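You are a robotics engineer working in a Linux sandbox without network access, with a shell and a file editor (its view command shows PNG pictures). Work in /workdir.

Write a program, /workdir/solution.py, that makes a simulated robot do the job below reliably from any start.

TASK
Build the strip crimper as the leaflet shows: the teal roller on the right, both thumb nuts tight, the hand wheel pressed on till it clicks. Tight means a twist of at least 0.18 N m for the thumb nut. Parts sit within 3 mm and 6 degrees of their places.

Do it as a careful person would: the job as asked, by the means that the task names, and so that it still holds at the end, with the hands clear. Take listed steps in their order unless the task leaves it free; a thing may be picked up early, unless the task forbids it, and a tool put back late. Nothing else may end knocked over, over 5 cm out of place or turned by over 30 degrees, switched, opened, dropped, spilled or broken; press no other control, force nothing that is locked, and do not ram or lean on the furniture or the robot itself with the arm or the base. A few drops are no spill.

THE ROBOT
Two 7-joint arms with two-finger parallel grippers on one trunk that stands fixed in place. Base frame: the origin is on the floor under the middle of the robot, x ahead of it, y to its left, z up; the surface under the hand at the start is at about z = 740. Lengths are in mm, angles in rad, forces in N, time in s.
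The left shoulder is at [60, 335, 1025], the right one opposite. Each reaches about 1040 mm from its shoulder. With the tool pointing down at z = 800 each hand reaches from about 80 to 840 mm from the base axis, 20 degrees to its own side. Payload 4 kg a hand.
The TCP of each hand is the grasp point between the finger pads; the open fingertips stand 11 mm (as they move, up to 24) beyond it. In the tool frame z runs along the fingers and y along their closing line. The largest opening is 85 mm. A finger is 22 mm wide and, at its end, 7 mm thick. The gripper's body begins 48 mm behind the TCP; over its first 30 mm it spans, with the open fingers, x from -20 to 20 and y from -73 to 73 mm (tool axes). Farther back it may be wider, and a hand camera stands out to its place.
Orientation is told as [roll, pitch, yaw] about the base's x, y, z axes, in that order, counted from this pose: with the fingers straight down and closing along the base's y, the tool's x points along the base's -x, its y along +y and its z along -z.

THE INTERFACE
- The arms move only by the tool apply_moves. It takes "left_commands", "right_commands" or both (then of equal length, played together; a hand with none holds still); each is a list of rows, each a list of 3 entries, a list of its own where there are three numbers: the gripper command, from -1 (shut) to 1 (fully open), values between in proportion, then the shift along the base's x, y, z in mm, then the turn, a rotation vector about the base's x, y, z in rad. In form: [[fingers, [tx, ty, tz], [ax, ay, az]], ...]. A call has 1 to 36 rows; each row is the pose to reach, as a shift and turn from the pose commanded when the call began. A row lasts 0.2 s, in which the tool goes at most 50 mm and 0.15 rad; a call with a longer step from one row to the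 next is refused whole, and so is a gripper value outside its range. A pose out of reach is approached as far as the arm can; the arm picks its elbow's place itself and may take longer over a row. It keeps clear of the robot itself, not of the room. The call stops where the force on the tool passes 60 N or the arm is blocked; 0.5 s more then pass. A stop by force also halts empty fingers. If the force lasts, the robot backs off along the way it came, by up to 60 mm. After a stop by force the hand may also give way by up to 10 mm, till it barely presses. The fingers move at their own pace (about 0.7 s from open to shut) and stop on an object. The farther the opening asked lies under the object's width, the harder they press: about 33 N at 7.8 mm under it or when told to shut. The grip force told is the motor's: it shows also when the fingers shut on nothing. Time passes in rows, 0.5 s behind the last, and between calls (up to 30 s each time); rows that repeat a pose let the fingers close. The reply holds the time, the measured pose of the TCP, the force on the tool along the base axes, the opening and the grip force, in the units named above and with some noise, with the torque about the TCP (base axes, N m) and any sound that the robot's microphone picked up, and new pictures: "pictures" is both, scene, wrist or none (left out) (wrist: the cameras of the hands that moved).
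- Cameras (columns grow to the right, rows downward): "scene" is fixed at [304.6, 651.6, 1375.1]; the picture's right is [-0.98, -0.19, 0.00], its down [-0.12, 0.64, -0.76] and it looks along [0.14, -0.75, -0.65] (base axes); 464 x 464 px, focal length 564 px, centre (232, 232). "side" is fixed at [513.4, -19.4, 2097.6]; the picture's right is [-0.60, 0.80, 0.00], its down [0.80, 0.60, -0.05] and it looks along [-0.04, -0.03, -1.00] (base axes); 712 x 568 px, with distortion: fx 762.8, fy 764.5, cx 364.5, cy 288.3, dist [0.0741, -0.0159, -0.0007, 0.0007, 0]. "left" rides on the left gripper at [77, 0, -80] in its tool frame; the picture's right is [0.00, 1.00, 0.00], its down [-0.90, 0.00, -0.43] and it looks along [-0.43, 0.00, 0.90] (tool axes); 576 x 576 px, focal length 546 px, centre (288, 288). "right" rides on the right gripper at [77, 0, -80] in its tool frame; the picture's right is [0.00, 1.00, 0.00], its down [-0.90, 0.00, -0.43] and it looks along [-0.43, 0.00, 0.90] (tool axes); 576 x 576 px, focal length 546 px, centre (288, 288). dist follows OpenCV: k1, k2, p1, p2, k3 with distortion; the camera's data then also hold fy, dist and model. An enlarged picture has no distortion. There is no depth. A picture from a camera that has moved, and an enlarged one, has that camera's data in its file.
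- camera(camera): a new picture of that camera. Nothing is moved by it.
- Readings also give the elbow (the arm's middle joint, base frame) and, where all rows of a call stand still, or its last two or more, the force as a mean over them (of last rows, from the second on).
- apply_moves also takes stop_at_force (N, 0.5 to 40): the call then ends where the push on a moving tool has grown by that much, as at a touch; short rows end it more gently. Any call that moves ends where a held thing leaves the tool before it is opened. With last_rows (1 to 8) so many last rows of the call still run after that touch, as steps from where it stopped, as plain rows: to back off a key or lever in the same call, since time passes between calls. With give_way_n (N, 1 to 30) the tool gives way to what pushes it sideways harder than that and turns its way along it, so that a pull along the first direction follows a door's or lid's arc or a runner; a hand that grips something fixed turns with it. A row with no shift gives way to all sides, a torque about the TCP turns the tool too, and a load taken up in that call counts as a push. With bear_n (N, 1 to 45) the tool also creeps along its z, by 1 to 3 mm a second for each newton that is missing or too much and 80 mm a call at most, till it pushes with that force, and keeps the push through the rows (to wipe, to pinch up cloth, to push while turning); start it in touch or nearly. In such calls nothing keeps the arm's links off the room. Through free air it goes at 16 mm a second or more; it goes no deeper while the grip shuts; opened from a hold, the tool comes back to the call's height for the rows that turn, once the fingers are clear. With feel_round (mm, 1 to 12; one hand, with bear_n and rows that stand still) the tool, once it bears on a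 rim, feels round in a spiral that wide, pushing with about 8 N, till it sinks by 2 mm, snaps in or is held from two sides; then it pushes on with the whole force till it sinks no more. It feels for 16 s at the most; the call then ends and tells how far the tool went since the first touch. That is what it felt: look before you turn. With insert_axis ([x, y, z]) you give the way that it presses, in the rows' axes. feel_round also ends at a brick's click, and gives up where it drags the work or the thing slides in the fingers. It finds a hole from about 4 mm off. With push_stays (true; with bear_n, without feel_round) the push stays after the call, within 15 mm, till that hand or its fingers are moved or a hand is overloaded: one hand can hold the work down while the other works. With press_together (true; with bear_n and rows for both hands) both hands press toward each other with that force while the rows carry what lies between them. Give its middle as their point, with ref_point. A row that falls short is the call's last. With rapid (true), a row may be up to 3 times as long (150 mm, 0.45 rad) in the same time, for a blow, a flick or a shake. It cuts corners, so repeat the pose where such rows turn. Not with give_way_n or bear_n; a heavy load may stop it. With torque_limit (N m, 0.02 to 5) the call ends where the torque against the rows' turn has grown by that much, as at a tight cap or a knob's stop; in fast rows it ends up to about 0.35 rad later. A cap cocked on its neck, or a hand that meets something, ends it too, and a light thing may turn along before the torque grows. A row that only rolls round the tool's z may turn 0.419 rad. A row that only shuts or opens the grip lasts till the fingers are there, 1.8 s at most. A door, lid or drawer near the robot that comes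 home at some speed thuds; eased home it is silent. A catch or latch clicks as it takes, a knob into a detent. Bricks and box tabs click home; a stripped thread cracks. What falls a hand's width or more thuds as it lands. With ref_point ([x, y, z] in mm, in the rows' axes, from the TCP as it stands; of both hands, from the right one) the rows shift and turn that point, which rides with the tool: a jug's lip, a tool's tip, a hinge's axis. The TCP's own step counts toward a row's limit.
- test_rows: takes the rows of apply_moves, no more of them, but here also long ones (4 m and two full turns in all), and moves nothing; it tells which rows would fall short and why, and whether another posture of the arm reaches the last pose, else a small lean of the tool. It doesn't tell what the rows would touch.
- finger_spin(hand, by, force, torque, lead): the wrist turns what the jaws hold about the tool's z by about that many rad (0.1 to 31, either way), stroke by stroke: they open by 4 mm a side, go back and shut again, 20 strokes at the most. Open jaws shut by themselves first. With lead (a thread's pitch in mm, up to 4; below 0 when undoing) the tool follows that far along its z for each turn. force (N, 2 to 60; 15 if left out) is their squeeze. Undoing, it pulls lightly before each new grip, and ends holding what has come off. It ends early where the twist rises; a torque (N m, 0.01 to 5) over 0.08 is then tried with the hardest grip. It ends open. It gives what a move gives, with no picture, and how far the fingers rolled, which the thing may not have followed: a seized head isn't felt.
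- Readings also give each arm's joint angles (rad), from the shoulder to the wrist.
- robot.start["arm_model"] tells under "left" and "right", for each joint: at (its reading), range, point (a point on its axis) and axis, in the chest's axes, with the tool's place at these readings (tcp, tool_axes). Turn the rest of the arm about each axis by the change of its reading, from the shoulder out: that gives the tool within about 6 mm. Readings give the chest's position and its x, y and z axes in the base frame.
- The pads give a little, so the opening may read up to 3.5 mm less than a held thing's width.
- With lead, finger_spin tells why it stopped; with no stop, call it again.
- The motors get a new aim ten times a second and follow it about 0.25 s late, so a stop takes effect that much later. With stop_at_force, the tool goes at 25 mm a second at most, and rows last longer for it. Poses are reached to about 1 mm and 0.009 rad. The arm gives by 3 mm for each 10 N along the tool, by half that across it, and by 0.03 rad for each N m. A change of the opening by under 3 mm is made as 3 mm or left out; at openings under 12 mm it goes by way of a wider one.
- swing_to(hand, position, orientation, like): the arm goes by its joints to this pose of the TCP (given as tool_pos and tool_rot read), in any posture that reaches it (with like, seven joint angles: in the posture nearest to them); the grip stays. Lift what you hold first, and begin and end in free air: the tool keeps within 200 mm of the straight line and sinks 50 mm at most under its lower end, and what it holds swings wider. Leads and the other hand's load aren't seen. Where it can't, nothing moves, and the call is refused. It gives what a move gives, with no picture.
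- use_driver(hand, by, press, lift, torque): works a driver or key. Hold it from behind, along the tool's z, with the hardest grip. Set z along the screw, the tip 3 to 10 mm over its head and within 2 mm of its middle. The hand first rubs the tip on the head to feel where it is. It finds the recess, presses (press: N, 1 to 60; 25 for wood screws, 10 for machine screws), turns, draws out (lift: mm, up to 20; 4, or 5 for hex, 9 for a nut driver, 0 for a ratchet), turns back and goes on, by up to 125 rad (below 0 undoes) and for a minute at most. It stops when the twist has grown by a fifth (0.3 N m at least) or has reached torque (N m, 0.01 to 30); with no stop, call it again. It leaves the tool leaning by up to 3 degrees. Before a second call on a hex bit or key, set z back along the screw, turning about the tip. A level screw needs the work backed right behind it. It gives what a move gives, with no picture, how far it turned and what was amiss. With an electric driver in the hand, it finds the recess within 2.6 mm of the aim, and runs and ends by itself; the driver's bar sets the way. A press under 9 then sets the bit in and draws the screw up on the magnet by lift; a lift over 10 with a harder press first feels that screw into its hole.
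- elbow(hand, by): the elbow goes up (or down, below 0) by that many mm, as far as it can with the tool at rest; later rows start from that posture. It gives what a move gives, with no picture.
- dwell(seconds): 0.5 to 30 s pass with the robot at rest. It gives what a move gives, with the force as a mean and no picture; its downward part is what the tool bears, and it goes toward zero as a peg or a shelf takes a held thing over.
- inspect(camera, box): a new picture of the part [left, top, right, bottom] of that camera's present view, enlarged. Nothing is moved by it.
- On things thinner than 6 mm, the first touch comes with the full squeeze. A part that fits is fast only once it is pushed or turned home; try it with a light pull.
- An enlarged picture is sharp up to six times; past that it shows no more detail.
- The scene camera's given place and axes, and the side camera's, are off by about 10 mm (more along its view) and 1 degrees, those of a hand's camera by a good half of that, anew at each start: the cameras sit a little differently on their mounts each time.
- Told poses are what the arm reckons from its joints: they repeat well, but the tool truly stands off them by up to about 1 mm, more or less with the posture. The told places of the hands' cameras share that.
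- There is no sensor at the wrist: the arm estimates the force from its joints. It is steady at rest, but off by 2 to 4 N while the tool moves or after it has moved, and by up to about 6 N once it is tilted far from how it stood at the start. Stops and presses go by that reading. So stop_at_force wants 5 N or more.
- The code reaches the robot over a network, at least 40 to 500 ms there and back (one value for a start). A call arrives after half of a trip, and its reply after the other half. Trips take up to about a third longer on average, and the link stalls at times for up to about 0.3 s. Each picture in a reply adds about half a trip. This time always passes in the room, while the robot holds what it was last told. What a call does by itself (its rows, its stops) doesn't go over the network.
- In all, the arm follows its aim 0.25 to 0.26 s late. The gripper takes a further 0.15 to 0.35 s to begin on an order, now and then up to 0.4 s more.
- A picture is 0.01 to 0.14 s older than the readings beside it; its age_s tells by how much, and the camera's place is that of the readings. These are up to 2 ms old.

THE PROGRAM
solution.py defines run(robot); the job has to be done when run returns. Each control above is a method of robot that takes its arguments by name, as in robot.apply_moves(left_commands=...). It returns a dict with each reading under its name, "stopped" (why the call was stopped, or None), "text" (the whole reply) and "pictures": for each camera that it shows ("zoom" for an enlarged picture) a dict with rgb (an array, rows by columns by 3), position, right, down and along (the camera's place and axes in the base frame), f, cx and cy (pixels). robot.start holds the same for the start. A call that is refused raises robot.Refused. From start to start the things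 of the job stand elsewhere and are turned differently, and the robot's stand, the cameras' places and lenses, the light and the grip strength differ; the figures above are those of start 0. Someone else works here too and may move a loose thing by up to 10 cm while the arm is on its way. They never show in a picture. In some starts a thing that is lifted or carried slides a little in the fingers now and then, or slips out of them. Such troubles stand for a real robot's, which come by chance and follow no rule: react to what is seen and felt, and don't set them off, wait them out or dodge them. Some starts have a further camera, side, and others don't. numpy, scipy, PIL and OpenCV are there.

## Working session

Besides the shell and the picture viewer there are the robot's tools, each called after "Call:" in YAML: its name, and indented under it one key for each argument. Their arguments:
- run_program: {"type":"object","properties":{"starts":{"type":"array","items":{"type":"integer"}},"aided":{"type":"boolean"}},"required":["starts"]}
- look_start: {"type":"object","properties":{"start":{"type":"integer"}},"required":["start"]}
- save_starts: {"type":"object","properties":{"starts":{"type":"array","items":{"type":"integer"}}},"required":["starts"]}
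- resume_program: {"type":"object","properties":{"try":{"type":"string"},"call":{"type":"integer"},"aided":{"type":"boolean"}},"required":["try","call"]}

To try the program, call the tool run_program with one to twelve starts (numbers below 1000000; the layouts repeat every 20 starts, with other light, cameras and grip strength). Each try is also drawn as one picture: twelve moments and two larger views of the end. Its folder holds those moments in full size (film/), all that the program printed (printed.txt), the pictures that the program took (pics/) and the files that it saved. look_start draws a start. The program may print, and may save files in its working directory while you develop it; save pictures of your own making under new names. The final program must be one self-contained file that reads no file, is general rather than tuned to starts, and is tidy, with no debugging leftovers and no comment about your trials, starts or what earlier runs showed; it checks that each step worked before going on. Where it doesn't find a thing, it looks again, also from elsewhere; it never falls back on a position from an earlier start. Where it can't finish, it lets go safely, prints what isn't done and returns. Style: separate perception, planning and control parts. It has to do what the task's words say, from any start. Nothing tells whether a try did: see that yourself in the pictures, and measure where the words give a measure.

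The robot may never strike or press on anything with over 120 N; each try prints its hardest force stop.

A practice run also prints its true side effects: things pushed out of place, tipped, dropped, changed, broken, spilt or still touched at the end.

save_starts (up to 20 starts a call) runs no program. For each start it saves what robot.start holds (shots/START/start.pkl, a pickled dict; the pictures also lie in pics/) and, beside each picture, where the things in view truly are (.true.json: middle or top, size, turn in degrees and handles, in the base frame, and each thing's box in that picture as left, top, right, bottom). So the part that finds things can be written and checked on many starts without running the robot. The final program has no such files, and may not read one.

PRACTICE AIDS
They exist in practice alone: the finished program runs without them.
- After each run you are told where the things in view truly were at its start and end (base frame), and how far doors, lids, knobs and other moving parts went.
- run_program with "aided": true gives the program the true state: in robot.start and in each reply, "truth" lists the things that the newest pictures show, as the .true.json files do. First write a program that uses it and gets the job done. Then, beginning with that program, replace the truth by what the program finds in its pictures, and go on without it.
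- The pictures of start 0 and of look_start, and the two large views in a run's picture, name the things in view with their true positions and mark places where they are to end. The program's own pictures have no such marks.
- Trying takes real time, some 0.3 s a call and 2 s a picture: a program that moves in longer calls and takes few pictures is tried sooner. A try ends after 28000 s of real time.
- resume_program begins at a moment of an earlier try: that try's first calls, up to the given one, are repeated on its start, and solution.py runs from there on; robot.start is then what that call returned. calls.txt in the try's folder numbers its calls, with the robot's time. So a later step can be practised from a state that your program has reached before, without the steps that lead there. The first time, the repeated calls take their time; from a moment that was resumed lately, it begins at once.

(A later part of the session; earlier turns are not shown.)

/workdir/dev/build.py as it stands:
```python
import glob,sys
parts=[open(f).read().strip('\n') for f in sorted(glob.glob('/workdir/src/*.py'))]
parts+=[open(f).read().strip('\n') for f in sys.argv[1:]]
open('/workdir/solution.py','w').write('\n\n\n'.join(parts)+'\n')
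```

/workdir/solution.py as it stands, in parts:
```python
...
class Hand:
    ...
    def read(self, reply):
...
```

```bash
cd /workdir; cat src/a_geometry.py src/b_parts.py; sed -n 120,230p src/c_fitting.py
```

```text
"""Builds the strip crimper with a two-armed robot.

Parts are found by colour in the hand cameras' pictures and measured by fitting
edge models to enlarged views. Lengths are in mm, angles in rad, forces in N.
"""
from collections import defaultdict
from contextlib import contextmanager, suppress
from dataclasses import dataclass
from functools import cache, cached_property
from itertools import product

import cv2
import numpy as np
from scipy.spatial.transform import Rotation

# =============================================================================
# Geometry
# =============================================================================

X, Y, Z = np.eye(3)


def unit(v):
    v = np.asarray(v, float)
    return v / (np.linalg.norm(v, axis=-1, keepdims=True) + 1e-12)


def turn(vector):
    return Rotation.from_rotvec(vector).as_matrix()


def turn_vector(matrix):
    return Rotation.from_matrix(matrix).as_rotvec()


def frame(place=(0, 0, 0), axes=np.eye(3)):
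    pose = np.eye(4)
    pose[:3, :3], pose[:3, 3] = axes, place
    return pose


def inverse(pose):
    return frame(-pose[:3, :3].T @ pose[:3, 3], pose[:3, :3].T)


def mean_pose(poses):
    poses = np.array(poses)
    return frame(poses[:, :3, 3].mean(0), Rotation.from_matrix(poses[:, :3, :3]).mean().as_matrix())


def carry(pose, points):
    return np.asarray(points, float) @ pose[:3, :3].T + pose[:3, 3]


def shifted(pose, by):
    return frame(pose[:3, 3] + by, pose[:3, :3])


def turned(pose, vector, about=None):
    about = pose[:3, 3] if about is None else about
    rotation = turn(vector)
    return frame(about + rotation @ (pose[:3, 3] - about), rotation @ pose[:3, :3])


def angle_between(a, b):
    return float(np.arccos(np.clip(unit(a) @ unit(b), -1, 1)))


def turn_onto(a, b):
    """The shortest turn that takes direction a to direction b."""
    axis = np.cross(a, b)
    if np.linalg.norm(axis) < 1e-9:
        axis = np.cross(a, X if abs(unit(a)[0]) < 0.9 else Y)
    return unit(axis) * angle_between(a, b)


def heading(direction):
    return float(np.arctan2(direction[1], direction[0]))


def wrap(angle, period=2 * np.pi):
    return (angle + period / 2) % period - period / 2


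class Shape:
    """A rigid model: sample points on its edges, and triangles that hide things."""

    def __init__(self):
        self.points, self.tangents = np.zeros((0, 3)), np.zeros((0, 3))
        self.normals, self.sharp = np.zeros((0, 2, 3)), np.zeros(0, bool)
        self.triangles = np.zeros((0, 3, 3))

    def add_edges(self, starts, ends, normals, sharp, spacing):
        counts = np.maximum(1, np.round(np.linalg.norm(ends - starts, axis=1) / spacing)).astype(int)
        index = np.repeat(np.arange(len(counts)), counts)
        share = np.concatenate([(np.arange(n) + 0.5) / n for n in counts])[:, None]
        self.points = np.vstack([self.points, starts[index] + share * (ends - starts)[index]])
        self.tangents = np.vstack([self.tangents, unit(ends - starts)[index]])
        self.normals = np.vstack([self.normals, normals[index]])
        self.sharp = np.concatenate([self.sharp, sharp[index]])

    def loft(self, rings, spacing=1.5, crease=0.45):
        """Adds a solid through anticlockwise rings, given from the bottom outward and up."""
        rings = np.asarray(rings, float)
        a, d = rings[:-1], rings[1:]
        b, c = np.roll(a, -1, 1), np.roll(d, -1, 1)
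        faces = unit(np.cross(c - a, d - b))
        triangles = np.concatenate([np.stack([a, b, c], 2), np.stack([a, c, d], 2)]).reshape(-1, 3, 3)
        area = np.linalg.norm(np.cross(*(triangles[:, 1:] - triangles[:, :1]).transpose(1, 0, 2)), axis=1)
        self.triangles = np.vstack([self.triangles, triangles[area > 1e-6]])
        for starts, ends, one, other in ((a, b, np.roll(faces, 1, 0), faces), (a, d, np.roll(faces, 1, 1), faces)):
            starts, ends, one, other = (v.reshape(-1, 3) for v in (starts, ends, one, other))
            bend = (one * other).sum(1)
            real = (np.linalg.norm(ends - starts, axis=1) > 1e-6) & (bend < 0.9999)
            self.add_edges(starts[real], ends[real], np.stack([one, other], 1)[real],
                           bend[real] < np.cos(crease), spacing)
        return self

    def lathe(self, profile, centre=(0, 0), sides=36, **options):
        """Adds a turned solid from (radius, z) pairs; a radius may be an outline."""
        circle = round_outline(np.ones(sides))
        rings = []
        for radius, z in profile:
            outline = radius * circle if np.isscalar(radius) else radius
            rings.append(np.c_[outline + centre, np.full(len(outline), z)])
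        return self.loft(rings, **options)

    def box(self, size, bottom, top, centre=(0, 0), **options):
        outline = rectangle(*size)
        return self.lathe([(0 * outline, bottom), (outline, bottom), (outline, top), (0 * outline, top)],
                          centre, **options)

    def mark(self, outline, z, facing=1, spacing=1.0):
        """Adds the rim of an opening in a level face."""
        starts = np.c_[outline, np.full(len(outline), z)]
        self.add_edges(starts, np.roll(starts, -1, 0), np.tile(facing * Z, (len(starts), 2, 1)),
                       np.ones(len(starts), bool), spacing)
        return self

    @cached_property
    def surface(self):
        """Points spread evenly over the faces, and their normals."""
        count, (a, b, c) = 300, self.triangles.transpose(1, 0, 2)
        normals = np.cross(b - a, c - a)
        total = np.cumsum(np.linalg.norm(normals, axis=1))
        index = np.searchsorted(total, (np.arange(count) + 0.5) * total[-1] / count)
        shares = np.random.default_rng(0).dirichlet((1, 1, 1), count)
        return (self.triangles[index] * shares[..., None]).sum(1), unit(normals[index])

    def visible_edges(self, pose, eye, screens=()):
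        """Indices of the edge points seen from eye; screens are triangles in the base frame."""
        local_eye = carry(inverse(pose), eye)
        front = np.einsum('nkj,nj->nk', self.normals, local_eye - self.points) > 0
        drawn = np.flatnonzero((self.sharp & front.any(1)) | (front[:, 0] != front[:, 1]))
        lifted = self.points[drawn] + 0.08 * unit(self.normals[drawn].sum(1))
        seen = ~hidden(lifted, local_eye, self.triangles)
        for triangles in screens:
            seen &= ~hidden(carry(pose, lifted), eye, triangles)
        return drawn[seen]


def round_outline(radii, angles=None):
    angles = np.arange(len(radii)) * 2 * np.pi / len(radii) if angles is None else angles
    return np.c_[radii * np.cos(angles), radii * np.sin(angles)]


def circle(radius, centre=(0, 0), sides=32):
    return round_outline(np.full(sides, float(radius))) + centre


def rectangle(length, width, centre=(0, 0)):
    return np.array([[1, -1], [1, 1], [-1, 1], [-1, -1]]) * (length / 2, width / 2) + centre


def hidden(points, eye, triangles):
    """Which points lie behind any of the triangles as seen from eye."""
    if not len(triangles) or not len(points):
        return np.zeros(len(points), bool)
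    a, b, c = (triangles - eye).transpose(1, 0, 2)
    volume = (np.cross(a, b) * c).sum(1)
    facing = volume < -1e-9
    rays = (points - eye).astype(np.float32)
    shares = [rays @ (np.cross(p, q)[facing] / volume[facing, None]).T.astype(np.float32)
              for p, q in ((a, b), (b, c), (c, a))]
    return ((shares[0] >= 0) & (shares[1] >= 0) & (shares[2] >= 0) & (sum(shares) > 1.0005)).any(1)
# =============================================================================
# Models of the gripper and of the things on the table
# =============================================================================

TABLE = 740.0
OPENINGS = (0, 12.2, 25.2, 42.3, 64.4, 85)
FINGER_COMMANDS = (-1, -0.7, -0.4, 0, 0.5, 1)
PAD_WIDTH, PAD_LENGTH, PAD_THICKNESS = 22.0, 37.5, 6.6
CAMERA_MOUNT = frame((77, 0, -80), np.array([Y, unit([-0.9029, 0, -0.4298]), unit([-0.4298, 0, 0.9029])]).T)
DOWN = np.diag([-1.0, 1.0, -1.0])

BASE_HEIGHT, AXLE_X, STUD_X, STUD_TOP, POCKET_Y = 24.0, 17.3, 58.0, 45.0, 36.0
PIN_TOP, NECK_TOP, POCKET_DEPTH = 33.0, 51.0, 15.0
TOOTH_PITCH = 2 * np.pi / 14
LEAFLET_WIDTH, LEAFLET_RUN, LEAFLET_RISE = 420.0, 145.0, 263.0
HOLDER_PLACES, PLATE_PLACE = ((-60, 70, 32), (-15, 70, 32)), (0, 65, 22)


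def fingertip(opening):
    """How far the fingertips stand beyond the TCP."""
    return np.sqrt(57.15 ** 2 - ((opening - 11.3) / 2) ** 2) - 32.25


def pad_outline(tip):
    corner, arc = 4.85, np.linspace(0, np.pi / 2, 5)
    side = np.vstack([[PAD_WIDTH / 2, tip - PAD_LENGTH],
                      np.c_[PAD_WIDTH / 2 - corner * (1 - np.cos(arc)), tip - corner * (1 - np.sin(arc))]])
    return np.vstack([side, side[::-1] * (-1, 1)])


def finger_pads(opening):
    tip = fingertip(opening)
    outline = pad_outline(tip)
    middle = 0 * outline + (0, tip - 10)
    inner, rubber, outer = opening / 2 + np.array([0, 1.5, PAD_THICKNESS])
    shape = Shape()
    for low, high in ((inner, rubber), (rubber, outer), (-rubber, -inner), (-outer, -rubber)):
        shape.loft([np.insert(ring, 1, y, axis=1)
                    for ring, y in ((middle, high), (outline, high), (outline, low), (middle, low))])
    return shape


def finger_screen(opening):
    """Triangles, in the tool frame, round all of the fingers that the camera sees."""
    tip, shape = fingertip(opening), Shape()
    for side in (-1, 1):
        for bottom, top, thickness in ((-PAD_LENGTH, 0.3, PAD_THICKNESS + 0.5), (-PAD_LENGTH, -8, 14), (-70, -30, 30)):
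            shape.box((PAD_WIDTH + 0.6, thickness), tip + bottom, tip + top,
                      (0, side * (opening + thickness - 0.5) / 2), spacing=100)
    return shape.triangles


def box_surface(low, high, spacing):
    grid = np.stack(np.meshgrid(*(np.linspace(a, b, int((b - a) / spacing) + 2) for a, b in zip(low, high))), -1)
    return grid[((grid == low) | (grid == high)).any(-1)]


@cache
def gripper_points(opening, grip_width):
    """Points on the fingers, and on the rest of the hand, as they close from an opening to a width."""
    tip, inner, half = fingertip(grip_width), opening / 2, PAD_WIDTH / 2
    ends = np.vstack([pad_outline(tip), [(x, tip) for x in (-3, 0, 3)]])
    swept = [np.insert(ends, 1, y, axis=1) for y in np.linspace(grip_width / 2, inner + PAD_THICKNESS, 6)]
    fingers = np.vstack([*swept, box_surface((-half, inner, tip - 36), (half, inner + 13.5, tip - 10), 4)])
    links = box_surface((-19, inner - 4, -48), (19, inner + 30, tip - 36), 10)
    body = [box_surface(low, high, 12) for low, high in (
        ((-20, -73, -78), (20, 73, -44)), ((-45, -52, -190), (45, 52, -78)), ((-66, -32, -150), (-35, 32, -90)),
        ((40, -22, -120), (106, 22, -66)), ((40, -49, -190), (91, 49, -135)), ((-46, -46, -350), (46, 46, -190)))]
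    return np.vstack([fingers, fingers * (1, -1, 1)]), np.vstack([links, links * (1, -1, 1), *body])


def roller_shape(bottom, necked):
    angles = TOOTH_PITCH * np.arange(14)[:, None] + [-0.133, -0.036, 0.036, 0.133]
    teeth, top = round_outline(np.tile([14.65, 18.5, 18.5, 14.65], 14), angles.ravel()), bottom + 22
    shape = Shape().lathe([(0 * teeth, bottom), (teeth, bottom), (teeth, top), (0 * teeth, top)])
    shape.mark(circle(4.3), bottom, -1)
    if necked:
        return shape.lathe([(0, top), (8, top), (8, top + 23.5), (6.5, top + 25), (0, top + 25)])
    return shape.mark(circle(4.3), top)


def guide_shape():
    shape = Shape().box((23.5, 11.6), -18.7, 2.1)
    return shape.box((10.5, 11.6), 2.1, 18.7, (6.5, 0)).box((10.5, 11.6), 2.1, 18.7, (-6.5, 0))


def plate_shape():
    shape = Shape().box((144.3, 32.3), -2.5, 2.5)
    for x, radius in ((-STUD_X, 3.3), (-AXLE_X, 4.3), (AXLE_X, 8.35), (STUD_X, 3.3)):
        shape.mark(circle(radius, (x, 0)), 2.5).mark(circle(radius, (x, 0)), -2.5, -1)
    return shape


def wheel_shape():
    rim = round_outline(19.5 + 0.8 * np.cos(9 * np.arange(54) * 2 * np.pi / 54))
    return Shape().lathe([(0 * rim, -11), (12 * unit(rim), -11), (12 * unit(rim), -3), (rim, -3), (rim, 9),
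                          (0.872 * rim, 11), (0 * rim, 11)], crease=0.7).mark(circle(8.2), -11, -1)


def base_shape():
    """The crimper's base; its origin is the middle of the top, and x runs to the right."""
    shape = Shape().box((156, 106), -18, 0, spacing=3).box((160, 110), -BASE_HEIGHT, -18, spacing=6)
    stud = [(0, 0), (3, 0), (3, STUD_TOP - 1), (2, STUD_TOP), (0, STUD_TOP)]
    for side in (-1, 1):
        shape.mark(circle(4.3, (side * AXLE_X, 0)), 0).mark(rectangle(24.6, 12.6, (0, side * POCKET_Y)), 0)
        shape.lathe(stud, (side * STUD_X, 0), 16, spacing=3)
    return shape


def leaflet_shape():
    """The origin is the middle of the leaflet's lower edge, and y runs away from the robot."""
    side = np.array([[0, 0], [LEAFLET_RUN, LEAFLET_RISE], [LEAFLET_RUN + 3, LEAFLET_RISE - 2], [3, 0]])
    middle, half = 0 * side + side.mean(0), LEAFLET_WIDTH / 2
    return Shape().loft([np.insert(ring, 0, x, axis=1) for ring, x in
                         ((middle, half), (side, half), (side, -half), (middle, -half))], spacing=6)


def board_shape(fixtures):
    shape = Shape().box((200, 220), 0, 8, spacing=5)
    for size, top, centre in fixtures:
        shape.box(size, 8, top, centre, spacing=3)
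    return shape


def tube_shape(radius, half_height, bore, outer_chamfer, inner_chamfer):
    upper = [(radius, half_height - outer_chamfer), (radius - outer_chamfer, half_height),
             (bore + inner_chamfer, half_height), (bore, half_height - inner_chamfer)]
    lower = [(r, -z) for r, z in upper[::-1]]
    return Shape().lathe([*lower, *upper, lower[0]])


SHAPES = {
    'base': base_shape(),
    'leaflet': leaflet_shape(),
    'board': board_shape([]),
    'roller board': board_shape([((85, 30), 22, (-37.5, 70)), ((58, 10), 16, (53, 70))]),
    'frame board': board_shape([((9, 54), 20, (-38, 65)), ((9, 54), 20, (38, 65))]),
    'pin': Shape().lathe([(0, -24), (2.9, -24), (4, -22.5), (4, 22.5), (2.9, 24), (0, 24)], sides=24),
    'washer': tube_shape(12, 2, 4.4, 0.4, 0.5),
    'yellow roller': roller_shape(-11, False),
    'teal roller': roller_shape(-23.5, True),
    'guide': guide_shape(),
    'spacer': tube_shape(8, 13.5, 3.4, 0.4, 0.8),
    'plate': plate_shape(),
    'nut': Shape().lathe([(3.3, -6.5), (7, -6.5), (7, -2.5), (13.1, -2.5), (13.1, 6.5), (3.3, 6.5), (3.3, -6.5)]),
    'wheel': wheel_shape()}


def all_round(count, width, breadth=0.0, phase=0.0, cost=0.0):
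    return tuple((phase + 2 * np.pi * n / count, width, breadth, cost) for n in range(count))


@dataclass(frozen=True)
class Kind:
    """A kind of part. Its origin is its middle, and z points up once it is built in."""
    name: str
    colour: str
    areas: tuple      # least and greatest size of its patch in a picture
    height: float
    period: float     # the turn after which it looks the same; 0 if round
    reversible: bool
    sides: tuple      # each pair that the pads may hold: the tool's yaw, their distance, their breadth, a cost
    band: tuple       # the stretch of z that these sides cover
    ends: tuple       # the length and breadth of the end faces
    tip: float        # the z down to which the fingertips should reach
    lean: float       # how far the tool may lean from the part's axis when building it in

    @property
    def shape(self):
        return SHAPES[self.name]

    @property
    def radius(self):
        """The radius of the ball round it."""
        return np.linalg.norm(self.shape.points, axis=1).max()

    @property
    def looks(self):
        """Patches that it may show as: least and greatest area, radius, height over the ground and over its middle."""
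        whole = (*self.areas, self.radius, abs(self.shape.points).max(0).min() + 3, 0)
        on_end = {'pin': (25, 70, 4, 48, 24), 'washer': (60, 140, 11.5, 21, 9), 'plate': (650, 1800, 73, 28, 12)}
        return [whole, on_end[self.name]] if self.name in on_end else [whole]


TEETH = all_round(14, 36.3) + all_round(14, 37, phase=TOOTH_PITCH / 2, cost=1.5)
KINDS = {kind.name: kind for kind in (
    Kind('pin', 'steel', (130, 350), 48, 0, True, all_round(24, 8), (-22, 22), (5, 5), 6, 1.4),
    Kind('washer', 'white', (350, 480), 4, 0, True, all_round(24, 24), (-2, 2), (17, 17), -4.0, 0),
    Kind('yellow roller', 'golden', (850, 1400), 22, TOOTH_PITCH, True, TEETH, (-11, 11), (22, 22), -5, 0.45),
    Kind('teal roller', 'teal', (900, 1550), 47, TOOTH_PITCH, False, TEETH, (-23.5, -1.5), (10, 10), -16, 0.45),
    Kind('guide', 'red', (290, 1050), 38, np.pi, False,
         all_round(2, 24, 11, np.pi / 2) + all_round(2, 12, 23, cost=1.0), (-18, 18), (23, 11), 1, 0.45),
    Kind('spacer', 'black', (200, 480), 27, 0, True, all_round(24, 16), (-13, 13), (11, 11), -3, 0.45),
    Kind('plate', 'blue', (3200, 4700), 5, 2 * np.pi, True, all_round(2, 32.3, 144), (-2.5, 2.5), (144, 32), -3.8, 0),
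    Kind('nut', 'golden', (300, 600), 13, 0, False, all_round(24, 26), (-2.5, 6.5), (10, 10), -2, 0),
    Kind('wheel', 'orange', (750, 1350), 22, 2 * np.pi / 9, False,
         all_round(18, 39.4, phase=np.pi / 18), (-3, 9), (17, 17), -3, 0))}


@dataclass(frozen=True)
class Seat:
    """A part's place in the crimper, in the frame of the base."""
    label: str
    kind: Kind
    x: float
    y: float
    floor: float      # the height of the part's underside when it is home
    mouth: float      # the height at which it first meets the crimper
    slack: float = 0  # how far above its place it may be let go
    catch: float = 0  # how far above its place it rests until it is screwed or pressed on
    push: float = 6   # the force with which it is put on

    def pose(self, spin=0.0, rise=0.0):
        return frame((self.x, self.y, self.floor + self.kind.height / 2 + rise), turn(spin * Z))


STEPS = (
    Seat('left axle pin', KINDS['pin'], -AXLE_X, 0, PIN_TOP - 48, 0, slack=2),
    Seat('right axle pin', KINDS['pin'], AXLE_X, 0, PIN_TOP - 48, 0, slack=2),
    Seat('left washer', KINDS['washer'], -AXLE_X, 0, 0, PIN_TOP, slack=3),
    Seat('right washer', KINDS['washer'], AXLE_X, 0, 0, PIN_TOP, slack=3),
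    Seat('yellow roller', KINDS['yellow roller'], -AXLE_X, 0, 4, PIN_TOP, slack=3),
    Seat('teal roller', KINDS['teal roller'], AXLE_X, 0, 4, PIN_TOP, slack=3),
    Seat('far strip guide', KINDS['guide'], 0, POCKET_Y, -POCKET_DEPTH, 0),
    Seat('near strip guide', KINDS['guide'], 0, -POCKET_Y, -POCKET_DEPTH, 0),
    Seat('left spacer', KINDS['spacer'], -STUD_X, 0, 0, STUD_TOP, slack=3),
    Seat('right spacer', KINDS['spacer'], STUD_X, 0, 0, STUD_TOP, slack=3),
    Seat('top plate', KINDS['plate'], 0, 0, 27, NECK_TOP, slack=2),
    Seat('left thumb nut', KINDS['nut'], -STUD_X, 0, 32, STUD_TOP, slack=1, catch=6.5),
    Seat('right thumb nut', KINDS['nut'], STUD_X, 0, 32, STUD_TOP, slack=1, catch=6.5),
    Seat('hand wheel', KINDS['wheel'], AXLE_X, 0, 41, NECK_TOP, slack=2, catch=1.5, push=22))
    STEPS = 8
    COMMON_ERROR = 0.03  # the part of the misfits that does not average out

    def __init__(self, picture, shape, pose, reach, screens=()):
        self.picture = picture
        self.scale = picture.scale(pose[:3, 3])
        self.index, pixels, along = picture.outline(shape, pose, screens)
        self.pixels, self.local = pixels, shape.points[self.index]
        self.across = along[:, ::-1] * (1, -1)
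        self.step = max(0.4, reach * self.scale / self.STEPS)
        self.offsets, self.weights = np.zeros(len(pixels)), np.zeros(len(pixels))
        if len(pixels):
            self.search(pixels, along)
        self.targets = pixels + self.offsets[:, None] * self.across

    def search(self, pixels, along):
        steps = np.arange(-self.STEPS - 2, self.STEPS + 3)
        blur = max(0.8, 0.6 * self.step)
        stride = max(1.2, 1.2 * self.step)
        grid = (pixels[:, None, None] + self.step * steps[None, :, None, None] * self.across[:, None, None]
                + stride * np.array([-1, 0, 1])[None, None, :, None] * along[:, None, None])
        colours = self.picture.sample(grid, blur)
        to_contrast = 2.5 * np.hypot(blur, 1.0)
        slope = (colours[:, 2:] - colours[:, :-2]).mean(2) / (2 * self.step)
        drift = (colours[:, 1:-1, 2] - colours[:, 1:-1, 0]) / (2 * stride)
        strength = to_contrast * np.linalg.norm(slope, axis=2)
        askew = to_contrast * np.linalg.norm(drift, axis=2)[:, 1:-1]
        before, here, after = strength[:, :-2], strength[:, 1:-1], strength[:, 2:]
        clear = np.maximum(here - 1.5 * askew - 1.0, 0) * ((here >= before) & (here > after))
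        merit = clear / (clear + 8.0)
        best = (merit * np.exp(-(steps[2:-2] / (0.8 * self.STEPS)) ** 2)).argmax(1)
        pick = np.arange(len(pixels)), best
        bend = np.minimum(before[pick] - 2 * here[pick] + after[pick], -1e-6)
        self.offsets = self.step * (steps[2:-2][best] + np.clip(0.5 * (before[pick] - after[pick]) / bend, -1, 1))
        self.weights = merit[pick]

    def equations(self, pose, spread):
        """Misfits in mm, their weights, and their gradients by each point's place."""
        points = carry(pose, self.local)
        camera = self.picture.pose
        local = carry(inverse(camera), points)
        misfit = ((self.picture.project(points) - self.targets) * self.across).sum(1) / self.scale
        gradient = np.c_[self.across, -(self.across * local[:, :2]).sum(1) / local[:, 2]]
        gradient = gradient * (self.picture.focal / self.scale / local[:, 2:]) @ camera[:3, :3].T
        spread = max(spread, 0.5 / self.scale)
        variance = spread ** 2 + self.weights.sum() * self.COMMON_ERROR ** 2
        return points, misfit, self.weights / (1 + (misfit / spread) ** 2) ** 2 / variance, gradient

    def support(self, tolerance):
        """For each point, how well a picture edge within the tolerance backs it (0 to 1)."""
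        tolerance = max(tolerance * self.scale, 1.0)
        return np.minimum(1.0, 1.6 * self.weights) * np.exp(-(self.offsets / tolerance) ** 2)

    def extents(self):
        """For each point, the share that it has to itself of its little square of the picture."""
        squares = np.floor(self.pixels / (1.5 * self.scale)) @ (1, 1000)
        _, square, counts = np.unique(squares, return_inverse=True, return_counts=True)
        return 1 / counts[square]


def deviation(pose, reference):
    """The shift and the turn, in base axes, from the reference to the pose."""
    return np.array([(pose - reference)[:3, 3], turn_vector(pose[:3, :3] @ reference[:3, :3].T)])


def fit_pose(pictures, shape, start, doubt, reaches, screens=(), axes=None):
    """Fits a shape's pose; doubt holds the start's six standard deviations, in its own or the given axes."""
    pose, axes = start, start[:3, :3] if axes is None else axes
    stiffness = np.diag(1 / np.asarray(doubt, float) ** 2)
    for reach in reaches:
        matches = [EdgeMatch(picture, shape, pose, reach, screens) for picture in pictures]
        for spread in (0.8 * reach, 0.5 * reach, 0.3 * reach):
            normal, side = stiffness.copy(), -stiffness @ (deviation(pose, start) @ axes).ravel()
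            for match in matches:
                points, misfit, weights, gradient = match.equations(pose, spread)
                jacobian = np.c_[gradient @ axes, np.cross(points - pose[:3, 3], gradient) @ axes]
                normal += jacobian.T @ (jacobian * weights[:, None])
                side -= jacobian.T @ (misfit * weights)
            step = np.linalg.solve(normal, side)
            pose = shifted(turned(pose, axes @ step[3:]), axes @ step[:3])
    return pose


def edge_score(pictures, shape, pose, tolerance=0.3, screens=()):
    """The share of the shape's visible edges that the pictures confirm."""
    support = np.concatenate([EdgeMatch(picture, shape, pose, 2 * tolerance, screens).support(tolerance)
                              for picture in pictures])
    return float(support.sum() / (len(support) + 5))


def edge_directions(along):
    """For directions along edges, the layers of a picture's edge map that suit them."""
    return np.round(np.arctan2(-along[:, 0], along[:, 1]) * 8 / np.pi).astype(int) % 8


def search_shift(picture, shape, pose, span, grain, screens=()):
    """Slides the shape's outline over the picture by up to `span` mm; gives the best score and ray."""
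    scale = picture.scale(pose[:3, 3])
    shrink = max(1, round(grain * scale))
    reach = int(span * scale / shrink) + 1
    maps = picture.edge_map(shrink)
    _, pixels, along = picture.outline(shape, pose, screens)
    every = len(pixels) // 150 + 1
    directions = edge_directions(along)
    total = np.zeros((2 * reach + 1, 2 * reach + 1), np.float32)
    for (column, row), direction in zip(np.round(pixels[::every] / shrink).astype(int) - reach, directions[::every]):
        patch = maps[direction, max(row, 0):row + 2 * reach + 1, max(column, 0):column + 2 * reach + 1]
        total[max(-row, 0):, max(-column, 0):][:patch.shape[0], :patch.shape[1]] += patch
    best = np.array(np.unravel_index(total.argmax(), total.shape))[::-1]
    ray = picture.ray(picture.project(pose[:3, 3]) + shrink * (best - reach))
    return total.max() / (len(pixels) / every + 5), ray
```

```bash
cd /workdir; grep -il "crack" runs/0[23]*/log.txt | head; python dev/build.py; cp -r src dev/src_038; awk 'length>120' solution.py; python -c "import ast;ast.parse(open('solution.py').read())"; grep -nE "open\(|truth|pickle|print\(" solution.py; python -m pyflakes solution.py 2>&1 | head; wc solution.py
```

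```text
2330:                print(f'{label}: {setback}')
2372:    print('Not done: ' + ', '.join(seat.label for seat in job.to_do) if job.to_do else 'The crimper is built.')
python3.13: No module named pyflakes
  2372  13657 116313 solution.py
```

Call:
run_program:
  starts: [100,101,102,103,104,105,106,107,108,109]

```text
start 100: the program ran to its end; ended at 1532 s after 637 calls; force stops 0; side effects: none; picture: runs/038_start100/film.png
truly, at the start (base frame, mm): crimper base middle [446.0, 4.0, 775.0], turned -102.0 degrees; axle pin middle [515.0, 289.0, 772.0], turned -94.0 degrees; thick washer middle [508.0, 196.0, 758.0], turned -94.0 degrees; spacer middle [599.0, -300.0, 753.0], turned 151.0 degrees; slotted strip guide middle [375.0, 289.0, 767.0], turned -94.0 degrees; axle pin middle [512.0, 244.0, 772.0], turned -94.0 degrees; thick washer middle [506.0, 158.0, 758.0], turned -94.0 degrees; spacer middle [445.0, -265.0, 761.0], turned -90.0 degrees; slotted strip guide middle [580.0, 161.0, 746.0], turned -69.0 degrees; short fluted roller middle [565.0, 265.0, 756.0], turned -71.0 degrees; necked fluted roller middle [414.0, 154.0, 771.0], turned -12.0 degrees; top plate middle [515.0, -280.0, 762.0], turned -90.0 degrees; thumb nut middle [303.0, -181.0, 746.0], turned -80.0 degrees; thumb nut middle [297.0, -350.0, 746.0], turned 167.0 degrees; hand wheel middle [405.0, -338.0, 759.0], turned -90.0 degrees; board of frame parts middle [450.0, -280.0, 750.0], turned -90.0 degrees
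truly, at the end (base frame, mm): crimper base middle [446.0, 4.0, 775.0], turned -101.0 degrees; axle pin middle [443.0, -12.0, 773.0], turned -151.0 degrees; thick washer middle [442.0, -13.0, 766.0], turned -62.0 degrees; spacer middle [458.0, 61.0, 777.0], turned -152.0 degrees; slotted strip guide middle [481.0, -3.0, 768.0], turned -101.0 degrees; axle pin middle [449.0, 21.0, 773.0], turned -120.0 degrees; thick washer middle [449.0, 21.0, 766.0], turned -60.0 degrees; spacer middle [435.0, -53.0, 777.0], turned -57.0 degrees; slotted strip guide middle [410.0, 11.0, 768.0], turned -101.0 degrees; short fluted roller middle [449.0, 21.0, 779.0], turned -152.0 degrees; necked fluted roller middle [443.0, -12.0, 791.0], turned -15.0 degrees; top plate middle [446.0, 4.0, 793.0], turned -101.0 degrees; thumb nut middle [457.0, 61.0, 802.0], turned -86.0 degrees; thumb nut middle [435.0, -53.0, 802.0], turned 173.0 degrees; hand wheel middle [443.0, -12.0, 816.0], turned -51.0 degrees; board of frame parts middle [450.0, -280.0, 750.0], turned -90.0 degrees
The crimper is built.

start 101: the program ran to its end; ended at 1380 s after 577 calls; force stops 0; side effects: none; picture: runs/038_start101/film.png
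truly, at the start (base frame, mm): crimper base middle [385.0, 17.0, 775.0], turned -122.0 degrees; axle pin middle [470.0, 340.0, 772.0], turned -90.0 degrees; thick washer middle [470.0, 246.0, 758.0], turned -90.0 degrees; spacer middle [604.0, -264.0, 753.0], turned -10.0 degrees; slotted strip guide middle [330.0, 330.0, 767.0], turned -90.0 degrees; axle pin middle [470.0, 295.0, 772.0], turned -90.0 degrees; thick washer middle [470.0, 208.0, 758.0], turned -90.0 degrees; spacer middle [395.0, -215.0, 761.0], turned -90.0 degrees; slotted strip guide middle [242.0, -28.0, 759.0], turned 170.0 degrees; short fluted roller middle [584.0, 362.0, 751.0], turned 58.0 degrees; necked fluted roller middle [412.0, 212.0, 771.0], turned -47.0 degrees; top plate middle [465.0, -230.0, 762.0], turned -90.0 degrees; thumb nut middle [242.0, -87.0, 746.0], turned 129.0 degrees; thumb nut middle [233.0, -159.0, 746.0], turned 172.0 degrees; hand wheel middle [355.0, -288.0, 759.0], turned -90.0 degrees; board of rollers middle [400.0, 280.0, 751.0], turned -90.0 degrees
truly, at the end (base frame, mm): crimper base middle [384.0, 17.0, 775.0], turned -123.0 degrees; axle pin middle [393.0, 31.0, 773.0], turned -138.0 degrees; thick washer middle [393.0, 31.0, 766.0], turned -80.0 degrees; spacer middle [415.0, 66.0, 777.0], turned 34.0 degrees; slotted strip guide middle [354.0, 36.0, 768.0], turned -122.0 degrees; axle pin middle [375.0, 2.0, 773.0], turned -138.0 degrees; thick washer middle [375.0, 2.0, 766.0], turned -166.0 degrees; spacer middle [353.0, -32.0, 777.0], turned -63.0 degrees; slotted strip guide middle [414.0, -3.0, 768.0], turned -122.0 degrees; short fluted roller middle [394.0, 31.0, 779.0], turned -45.0 degrees; necked fluted roller middle [375.0, 2.0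, 791.0], turned -142.0 degrees; top plate middle [383.0, 17.0, 793.0], turned -123.0 degrees; thumb nut middle [415.0, 65.0, 802.0], turned 126.0 degrees; thumb nut middle [353.0, -32.0, 802.0], turned 177.0 degrees; hand wheel middle [375.0, 2.0, 816.0], turned -72.0 degrees; board of rollers middle [400.0, 280.0, 751.0], turned -90.0 degrees
The crimper is built.

start 102: the program ran to its end; ended at 1530 s after 666 calls; force stops 0; side effects: none; picture: runs/038_start102/film.png
truly, at the start (base frame, mm): crimper base middle [435.0, -127.0, 775.0], turned -69.0 degrees; axle pin middle [508.0, 184.0, 772.0], turned -96.0 degrees; thick washer middle [498.0, 90.0, 758.0], turned -96.0 degrees; spacer middle [378.0, -508.0, 753.0], turned -100.0 degrees; slotted strip guide middle [368.0, 189.0, 767.0], turned -96.0 degrees; axle pin middle [504.0, 139.0, 772.0], turned -96.0 degrees; thick washer middle [494.0, 53.0, 758.0], turned -96.0 degrees; spacer middle [445.0, -365.0, 761.0], turned -90.0 degrees; slotted strip guide middle [601.0, 89.0, 759.0], turned -84.0 degrees; short fluted roller middle [454.0, 210.0, 759.0], turned -157.0 degrees; necked fluted roller middle [385.0, 58.0, 771.0], turned 177.0 degrees; top plate middle [515.0, -380.0, 762.0], turned -90.0 degrees; thumb nut middle [273.0, -220.0, 746.0], turned 144.0 degrees; thumb nut middle [380.0, -374.0, 754.0], turned -90.0 degrees; hand wheel middle [308.0, -376.0, 751.0], turned -179.0 degrees; board of rollers middle [432.0, 132.0, 751.0], turned -96.0 degrees
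truly, at the end (base frame, mm): crimper base middle [435.0, -127.0, 775.0], turned -69.0 degrees; axle pin middle [429.0, -110.0, 773.0], turned -135.0 degrees; thick washer middle [442.0, -142.0, 766.0], turned -61.0 degrees; spacer middle [456.0, -180.0, 777.0], turned 10.0 degrees; slotted strip guide middle [402.0, -140.0, 768.0], turned 111.0 degrees; axle pin middle [442.0, -142.0, 773.0], turned -121.0 degrees; thick washer middle [429.0, -110.0, 766.0], turned -60.0 degrees; spacer middle [415.0, -73.0, 777.0], turned -7.0 degrees; slotted strip guide middle [469.0, -113.0, 768.0], turned 112.0 degrees; short fluted roller middle [429.0, -111.0, 779.0], turned -172.0 degrees; necked fluted roller middle [442.0, -142.0, 791.0], turned 149.0 degrees; top plate middle [435.0, -126.0, 793.0], turned -69.0 degrees; thumb nut middle [414.0, -72.0, 802.0], turned 138.0 degrees; thumb nut middle [456.0, -181.0, 802.0], turned -94.0 degrees; hand wheel middle [442.0, -142.0, 816.0], turned -139.0 degrees; board of frame parts middle [450.0, -380.0, 750.0], turned -90.0 degrees
far strip guide: the right arm was stopped: stopped in row 11 (right hand): the held thing left the tool; the commanded pose is now the measured one
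The crimper is built.

start 103: the program ran to its end; ended at 1801 s after 703 calls; force stops 0; side effects: none; picture: runs/038_start103/film.png
truly, at the start (base frame, mm): crimper base middle [486.0, -64.0, 775.0], turned -94.0 degrees; axle pin middle [502.0, 247.0, 772.0], turned -100.0 degrees; thick washer middle [486.0, 154.0, 758.0], turned -100.0 degrees; spacer middle [323.0, -326.0, 748.0], turned -82.0 degrees; slotted strip guide middle [362.0, 261.0, 767.0], turned -100.0 degrees; axle pin middle [494.0, 203.0, 772.0], turned -100.0 degrees; thick washer middle [479.0, 117.0, 758.0], turned -100.0 degrees; spacer middle [445.0, -304.0, 761.0], turned -83.0 degrees; slotted strip guide middle [597.0, 277.0, 759.0], turned 46.0 degrees; short fluted roller middle [403.0, 275.0, 759.0], turned 171.0 degrees; necked fluted roller middle [408.0, 112.0, 771.0], turned 20.0 degrees; top plate middle [517.0, -310.0, 762.0], turned -83.0 degrees; thumb nut middle [296.0, -154.0, 746.0], turned 172.0 degrees; thumb nut middle [290.0, -369.0, 746.0], turned -170.0 degrees; hand wheel middle [414.0, -381.0, 759.0], turned -83.0 degrees; board of frame parts middle [452.0, -318.0, 750.0], turned -83.0 degrees
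truly, at the end (base frame, mm): crimper base middle [486.0, -64.0, 775.0], turned -94.0 degrees; axle pin middle [485.0, -81.0, 773.0], turned -148.0 degrees; thick washer middle [485.0, -81.0, 766.0], turned -73.0 degrees; spacer middle [482.0, -122.0, 777.0], turned -172.0 degrees; slotted strip guide middle [450.0, -62.0, 768.0], turned 86.0 degrees; axle pin middle [487.0, -47.0, 773.0], turned -148.0 degrees; thick washer middle [487.0, -47.0, 766.0], turned -57.0 degrees; spacer middle [490.0, -6.0, 777.0], turned -26.0 degrees; slotted strip guide middle [522.0, -66.0, 768.0], turned 87.0 degrees; short fluted roller middle [487.0, -47.0, 779.0], turned 112.0 degrees; necked fluted roller middle [485.0, -81.0, 791.0], turned 48.0 degrees; top plate middle [486.0, -64.0, 793.0], turned -94.0 degrees; thumb nut middle [490.0, -6.0, 802.0], turned 168.0 degrees; thumb nut middle [482.0, -122.0, 802.0], turned -123.0 degrees; hand wheel middle [485.0, -81.0, 816.0], turned -44.0 degrees; board of frame parts middle [452.0, -318.0, 750.0], turned -83.0 degrees
right spacer: the right arm was stopped: stopped in row 4 (right hand): the held thing left the tool; the commanded pose is now the measured one
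right thumb nut: the nut is no longer where it was
The crimper is built.

start 104: the program ran to its end; ended at 1440 s after 583 calls; force stops 0; side effects: none; picture: runs/038_start104/film.png
truly, at the start (base frame, mm): crimper base middle [477.0, 15.0, 775.0], turned -96.0 degrees; axle pin middle [517.0, 353.0, 772.0], turned -77.0 degrees; thick washer middle [538.0, 261.0, 758.0], turned -77.0 degrees; spacer middle [617.0, -237.0, 753.0], turned -112.0 degrees; slotted strip guide middle [383.0, 313.0, 767.0], turned -77.0 degrees; axle pin middle [527.0, 309.0, 772.0], turned -77.0 degrees; thick washer middle [546.0, 224.0, 758.0], turned -77.0 degrees; spacer middle [445.0, -215.0, 761.0], turned -90.0 degrees; slotted strip guide middle [401.0, 364.0, 767.0], turned 23.0 degrees; short fluted roller middle [570.0, 354.0, 756.0], turned 52.0 degrees; necked fluted roller middle [499.0, 215.0, 771.0], turned -73.0 degrees; top plate middle [515.0, -230.0, 762.0], turned -90.0 degrees; thumb nut middle [333.0, -195.0, 751.0], turned 172.0 degrees; thumb nut middle [293.0, -210.0, 746.0], turned -80.0 degrees; hand wheel middle [405.0, -288.0, 759.0], turned -90.0 degrees; board of rollers middle [462.0, 279.0, 751.0], turned -77.0 degrees
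truly, at the end (base frame, mm): crimper base middle [477.0, 15.0, 775.0], turned -96.0 degrees; axle pin middle [479.0, 32.0, 773.0], turned -113.0 degrees; thick washer middle [479.0, 32.0, 766.0], turned -54.0 degrees; spacer middle [483.0, 73.0, 777.0], turned -72.0 degrees; slotted strip guide middle [513.0, 11.0, 768.0], turned -96.0 degrees; axle pin middle [475.0, -2.0, 773.0], turned -142.0 degrees; thick washer middle [476.0, -2.0, 766.0], turned -130.0 degrees; spacer middle [471.0, -43.0, 777.0], turned -38.0 degrees; slotted strip guide middle [441.0, 19.0, 768.0], turned 84.0 degrees; short fluted roller middle [479.0, 32.0, 779.0], turned -18.0 degrees; necked fluted roller middle [475.0, -2.0, 791.0], turned -142.0 degrees; top plate middle [477.0, 15.0, 793.0], turned -96.0 degrees; thumb nut middle [471.0, -43.0, 802.0], turned 100.0 degrees; thumb nut middle [483.0, 73.0, 802.0], turned -127.0 degrees; hand wheel middle [475.0, -2.0, 816.0], turned -46.0 degrees; board of rollers middle [462.0, 279.0, 751.0], turned -77.0 degrees
The crimper is built.

start 105: the program ran to its end; ended at 1449 s after 620 calls; force stops 0; side effects: none; picture: runs/038_start105/film.png
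truly, at the start (base frame, mm): crimper base middle [390.0, -125.0, 775.0], turned -64.0 degrees; axle pin middle [450.0, 205.0, 772.0], turned -86.0 degrees; thick washer middle [457.0, 111.0, 758.0], turned -86.0 degrees; spacer middle [294.0, -383.0, 761.0], turned 121.0 degrees; slotted strip guide middle [311.0, 185.0, 767.0], turned -86.0 degrees; axle pin middle [453.0, 160.0, 772.0], turned -86.0 degrees; thick washer middle [459.0, 73.0, 758.0], turned -86.0 degrees; spacer middle [393.0, -364.0, 761.0], turned -90.0 degrees; slotted strip guide middle [538.0, 97.0, 759.0], turned -83.0 degrees; short fluted roller middle [270.0, 246.0, 755.0], turned 9.0 degrees; necked fluted roller middle [370.0, 57.0, 771.0], turned 102.0 degrees; top plate middle [463.0, -379.0, 762.0], turned -90.0 degrees; thumb nut middle [254.0, -246.0, 746.0], turned -68.0 degrees; thumb nut middle [236.0, -296.0, 746.0], turned 106.0 degrees; hand wheel middle [353.0, -437.0, 759.0], turned -90.0 degrees; board of frame parts middle [398.0, -379.0, 750.0], turned -90.0 degrees
truly, at the end (base frame, mm): crimper base middle [390.0, -124.0, 775.0], turned -64.0 degrees; axle pin middle [398.0, -140.0, 773.0], turned -121.0 degrees; thick washer middle [398.0, -140.0, 766.0], turned -60.0 degrees; spacer middle [416.0, -176.0, 777.0], turned 87.0 degrees; slotted strip guide middle [358.0, -140.0, 768.0], turned -64.0 degrees; axle pin middle [383.0, -109.0, 773.0], turned -106.0 degrees; thick washer middle [383.0, -109.0, 766.0], turned -60.0 degrees; spacer middle [365.0, -72.0, 777.0], turned -4.0 degrees; slotted strip guide middle [423.0, -109.0, 768.0], turned -65.0 degrees; short fluted roller middle [383.0, -109.0, 779.0], turned -142.0 degrees; necked fluted roller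 middle [398.0, -140.0, 791.0], turned 151.0 degrees; top plate middle [390.0, -124.0, 793.0], turned -64.0 degrees; thumb nut middle [365.0, -72.0, 802.0], turned -68.0 degrees; thumb nut middle [415.0, -177.0, 802.0], turned 53.0 degrees; hand wheel middle [398.0, -140.0, 816.0], turned -54.0 degrees; board of frame parts middle [398.0, -379.0, 750.0], turned -90.0 degrees
The crimper is built.

start 106: the program ran to its end; ended at 1480 s after 604 calls; force stops 0; side effects: none; picture: runs/038_start106/film.png
truly, at the start (base frame, mm): crimper base middle [485.0, -177.0, 775.0], turned -86.0 degrees; axle pin middle [525.0, 139.0, 772.0], turned -93.0 degrees; thick washer middle [519.0, 45.0, 758.0], turned -93.0 degrees; spacer middle [289.0, -273.0, 753.0], turned 174.0 degrees; slotted strip guide middle [384.0, 137.0, 767.0], turned -93.0 degrees; axle pin middle [522.0, 94.0, 772.0], turned -93.0 degrees; thick washer middle [517.0, 7.0, 758.0], turned -93.0 degrees; spacer middle [445.0, -415.0, 761.0], turned -90.0 degrees; slotted strip guide middle [292.0, 82.0, 759.0], turned -61.0 degrees; short fluted roller middle [499.0, 191.0, 756.0], turned 142.0 degrees; necked fluted roller middle [453.0, 1.0, 771.0], turned -66.0 degrees; top plate middle [515.0, -430.0, 762.0], turned -90.0 degrees; thumb nut middle [285.0, -320.0, 746.0], turned 17.0 degrees; thumb nut middle [314.0, -400.0, 746.0], turned 127.0 degrees; hand wheel middle [405.0, -488.0, 759.0], turned -90.0 degrees; board of rollers middle [451.0, 83.0, 751.0], turned -93.0 degrees
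truly, at the end (base frame, mm): crimper base middle [485.0, -178.0, 775.0], turned -86.0 degrees; axle pin middle [486.0, -195.0, 773.0], turned -135.0 degrees; thick washer middle [484.0, -161.0, 766.0], turned -134.0 degrees; spacer middle [488.0, -235.0, 777.0], turned 86.0 degrees; slotted strip guide middle [449.0, -180.0, 768.0], turned -86.0 degrees; axle pin middle [484.0, -161.0, 773.0], turned -119.0 degrees; thick washer middle [486.0, -195.0, 766.0], turned 120.0 degrees; spacer middle [480.0, -120.0, 777.0], turned -13.0 degrees; slotted strip guide middle [521.0, -176.0, 768.0], turned -86.0 degrees; short fluted roller middle [484.0, -161.0, 779.0], turned -9.0 degrees; necked fluted roller middle [486.0, -195.0, 791.0], turned -24.0 degrees; top plate middle [485.0, -177.0, 793.0], turned -86.0 degrees; thumb nut middle [488.0, -236.0, 802.0], turned 44.0 degrees; thumb nut middle [481.0, -120.0, 802.0], turned 141.0 degrees; hand wheel middle [486.0, -195.0, 816.0], turned -36.0 degrees; board of frame parts middle [450.0, -430.0, 750.0], turned -90.0 degrees
The crimper is built.

start 107: the program ran to its end; ended at 1417 s after 582 calls; force stops 0; side effects: none; picture: runs/038_start107/film.png
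truly, at the start (base frame, mm): crimper base middle [568.0, -17.0, 775.0], turned -65.0 degrees; axle pin middle [620.0, 290.0, 772.0], turned -90.0 degrees; thick washer middle [620.0, 196.0, 758.0], turned -90.0 degrees; spacer middle [398.0, 99.0, 753.0], turned 34.0 degrees; slotted strip guide middle [480.0, 280.0, 767.0], turned -90.0 degrees; axle pin middle [620.0, 245.0, 772.0], turned -90.0 degrees; thick washer middle [620.0, 158.0, 758.0], turned -90.0 degrees; spacer middle [545.0, -265.0, 761.0], turned -90.0 degrees; slotted strip guide middle [406.0, 148.0, 759.0], turned -168.0 degrees; short fluted roller middle [673.0, 221.0, 756.0], turned -51.0 degrees; necked fluted roller middle [559.0, 193.0, 771.0], turned -143.0 degrees; top plate middle [615.0, -280.0, 762.0], turned -90.0 degrees; thumb nut middle [392.0, -239.0, 746.0], turned -159.0 degrees; thumb nut middle [432.0, -321.0, 750.0], turned 0.0 degrees; hand wheel middle [505.0, -338.0, 759.0], turned -90.0 degrees; board of rollers middle [550.0, 230.0, 751.0], turned -90.0 degrees
truly, at the end (base frame, mm): crimper base middle [566.0, -19.0, 775.0], turned -66.0 degrees; axle pin middle [559.0, -3.0, 773.0], turned -126.0 degrees; thick washer middle [573.0, -34.0, 766.0], turned -36.0 degrees; spacer middle [589.0, -71.0, 777.0], turned 72.0 degrees; slotted strip guide middle [599.0, -4.0, 768.0], turned -66.0 degrees; axle pin middle [573.0, -34.0, 773.0], turned -113.0 degrees; thick washer middle [559.0, -3.0, 766.0], turned -51.0 degrees; spacer middle [543.0, 35.0, 777.0], turned -21.0 degrees; slotted strip guide middle [533.0, -33.0, 768.0], turned 113.0 degrees; short fluted roller middle [560.0, -3.0, 779.0], turned -118.0 degrees; necked fluted roller middle [573.0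, -34.0, 791.0], turned 178.0 degrees; top plate middle [566.0, -18.0, 793.0], turned -66.0 degrees; thumb nut middle [543.0, 35.0, 802.0], turned -163.0 degrees; thumb nut middle [589.0, -72.0, 802.0], turned 105.0 degrees; hand wheel middle [573.0, -34.0, 816.0], turned -56.0 degrees; board of frame parts middle [550.0, -280.0, 750.0], turned -90.0 degrees
The crimper is built.

start 108: the program ran to its end; ended at 1460 s after 626 calls; force stops 0; side effects: none; picture: runs/038_start108/film.png
truly, at the start (base frame, mm): crimper base middle [462.0, -10.0, 775.0], turned -68.0 degrees; axle pin middle [511.0, 288.0, 772.0], turned -90.0 degrees; thick washer middle [511.0, 194.0, 758.0], turned -90.0 degrees; spacer middle [577.0, -361.0, 748.0], turned -88.0 degrees; slotted strip guide middle [371.0, 280.0, 767.0], turned -90.0 degrees; axle pin middle [511.0, 243.0, 772.0], turned -90.0 degrees; thick washer middle [510.0, 156.0, 758.0], turned -90.0 degrees; spacer middle [445.0, -265.0, 761.0], turned -90.0 degrees; slotted strip guide middle [625.0, 218.0, 759.0], turned 59.0 degrees; short fluted roller middle [515.0, 386.0, 751.0], turned -64.0 degrees; necked fluted roller middle [434.0, 284.0, 771.0], turned -168.0 degrees; top plate middle [515.0, -280.0, 762.0], turned -90.0 degrees; thumb nut middle [287.0, -147.0, 746.0], turned -18.0 degrees; thumb nut middle [303.0, -201.0, 746.0], turned 71.0 degrees; hand wheel middle [302.0, -347.0, 751.0], turned -156.0 degrees; board of frame parts middle [450.0, -280.0, 750.0], turned -90.0 degrees
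truly, at the end (base frame, mm): crimper base middle [462.0, -10.0, 775.0], turned -68.0 degrees; axle pin middle [469.0, -25.0, 773.0], turned -128.0 degrees; thick washer middle [469.0, -26.0, 766.0], turned -37.0 degrees; spacer middle [483.0, -64.0, 777.0], turned 130.0 degrees; slotted strip guide middle [495.0, 4.0, 768.0], turned -68.0 degrees; axle pin middle [455.0, 6.0, 773.0], turned -128.0 degrees; thick washer middle [455.0, 6.0, 766.0], turned -39.0 degrees; spacer middle [440.0, 44.0, 777.0], turned -23.0 degrees; slotted strip guide middle [428.0, -24.0, 768.0], turned 112.0 degrees; short fluted roller middle [456.0, 6.0, 779.0], turned -145.0 degrees; necked fluted roller middle [469.0, -25.0, 791.0], turned 151.0 degrees; top plate middle [462.0, -9.0, 793.0], turned -68.0 degrees; thumb nut middle [440.0, 44.0, 802.0], turned -29.0 degrees; thumb nut middle [484.0, -64.0, 802.0], turned 49.0 degrees; hand wheel middle [469.0, -25.0, 816.0], turned -137.0 degrees; board of frame parts middle [450.0, -280.0, 750.0], turned -90.0 degrees
The crimper is built.

start 109: the program ran to its end; ended at 1575 s after 609 calls; force stops 0; side effects: none; picture: runs/038_start109/film.png
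truly, at the start (base frame, mm): crimper base middle [557.0, -1.0, 775.0], turned -115.0 degrees; axle pin middle [597.0, 290.0, 772.0], turned -89.0 degrees; thick washer middle [600.0, 196.0, 758.0], turned -89.0 degrees; spacer middle [658.0, -368.0, 761.0], turned 145.0 degrees; slotted strip guide middle [458.0, 276.0, 767.0], turned -89.0 degrees; axle pin middle [598.0, 245.0, 772.0], turned -89.0 degrees; thick washer middle [601.0, 158.0, 758.0], turned -89.0 degrees; spacer middle [545.0, -265.0, 761.0], turned -90.0 degrees; slotted strip guide middle [743.0, 365.0, 759.0], turned 110.0 degrees; short fluted roller middle [582.0, 337.0, 757.0], turned 99.0 degrees; necked fluted roller middle [527.0, 180.0, 771.0], turned -89.0 degrees; top plate middle [615.0, -280.0, 762.0], turned -90.0 degrees; thumb nut middle [387.0, -166.0, 746.0], turned -118.0 degrees; thumb nut middle [480.0, -274.0, 754.0], turned -90.0 degrees; hand wheel middle [394.0, -306.0, 751.0], turned -101.0 degrees; board of frame parts middle [550.0, -280.0, 750.0], turned -90.0 degrees
truly, at the end (base frame, mm): crimper base middle [557.0, -1.0, 775.0], turned -115.0 degrees; axle pin middle [565.0, 15.0, 773.0], turned -114.0 degrees; thick washer middle [550.0, -16.0, 766.0], turned -85.0 degrees; spacer middle [582.0, 51.0, 777.0], turned 180.0 degrees; slotted strip guide middle [590.0, -16.0, 768.0], turned -115.0 degrees; axle pin middle [550.0, -17.0, 773.0], turned -112.0 degrees; thick washer middle [565.0, 15.0, 766.0], turned -82.0 degrees; spacer middle [532.0, -53.0, 777.0], turned -70.0 degrees; slotted strip guide middle [525.0, 15.0, 768.0], turned 64.0 degrees; short fluted roller middle [565.0, 15.0, 779.0], turned -86.0 degrees; necked fluted roller middle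 [551.0, -17.0, 791.0], turned 171.0 degrees; top plate middle [558.0, -1.0, 793.0], turned -115.0 degrees; thumb nut middle [532.0, -53.0, 802.0], turned -112.0 degrees; thumb nut middle [582.0, 52.0, 802.0], turned -96.0 degrees; hand wheel middle [551.0, -17.0, 816.0], turned -65.0 degrees; board of frame parts middle [550.0, -280.0, 750.0], turned -90.0 degrees
The crimper is built.
```

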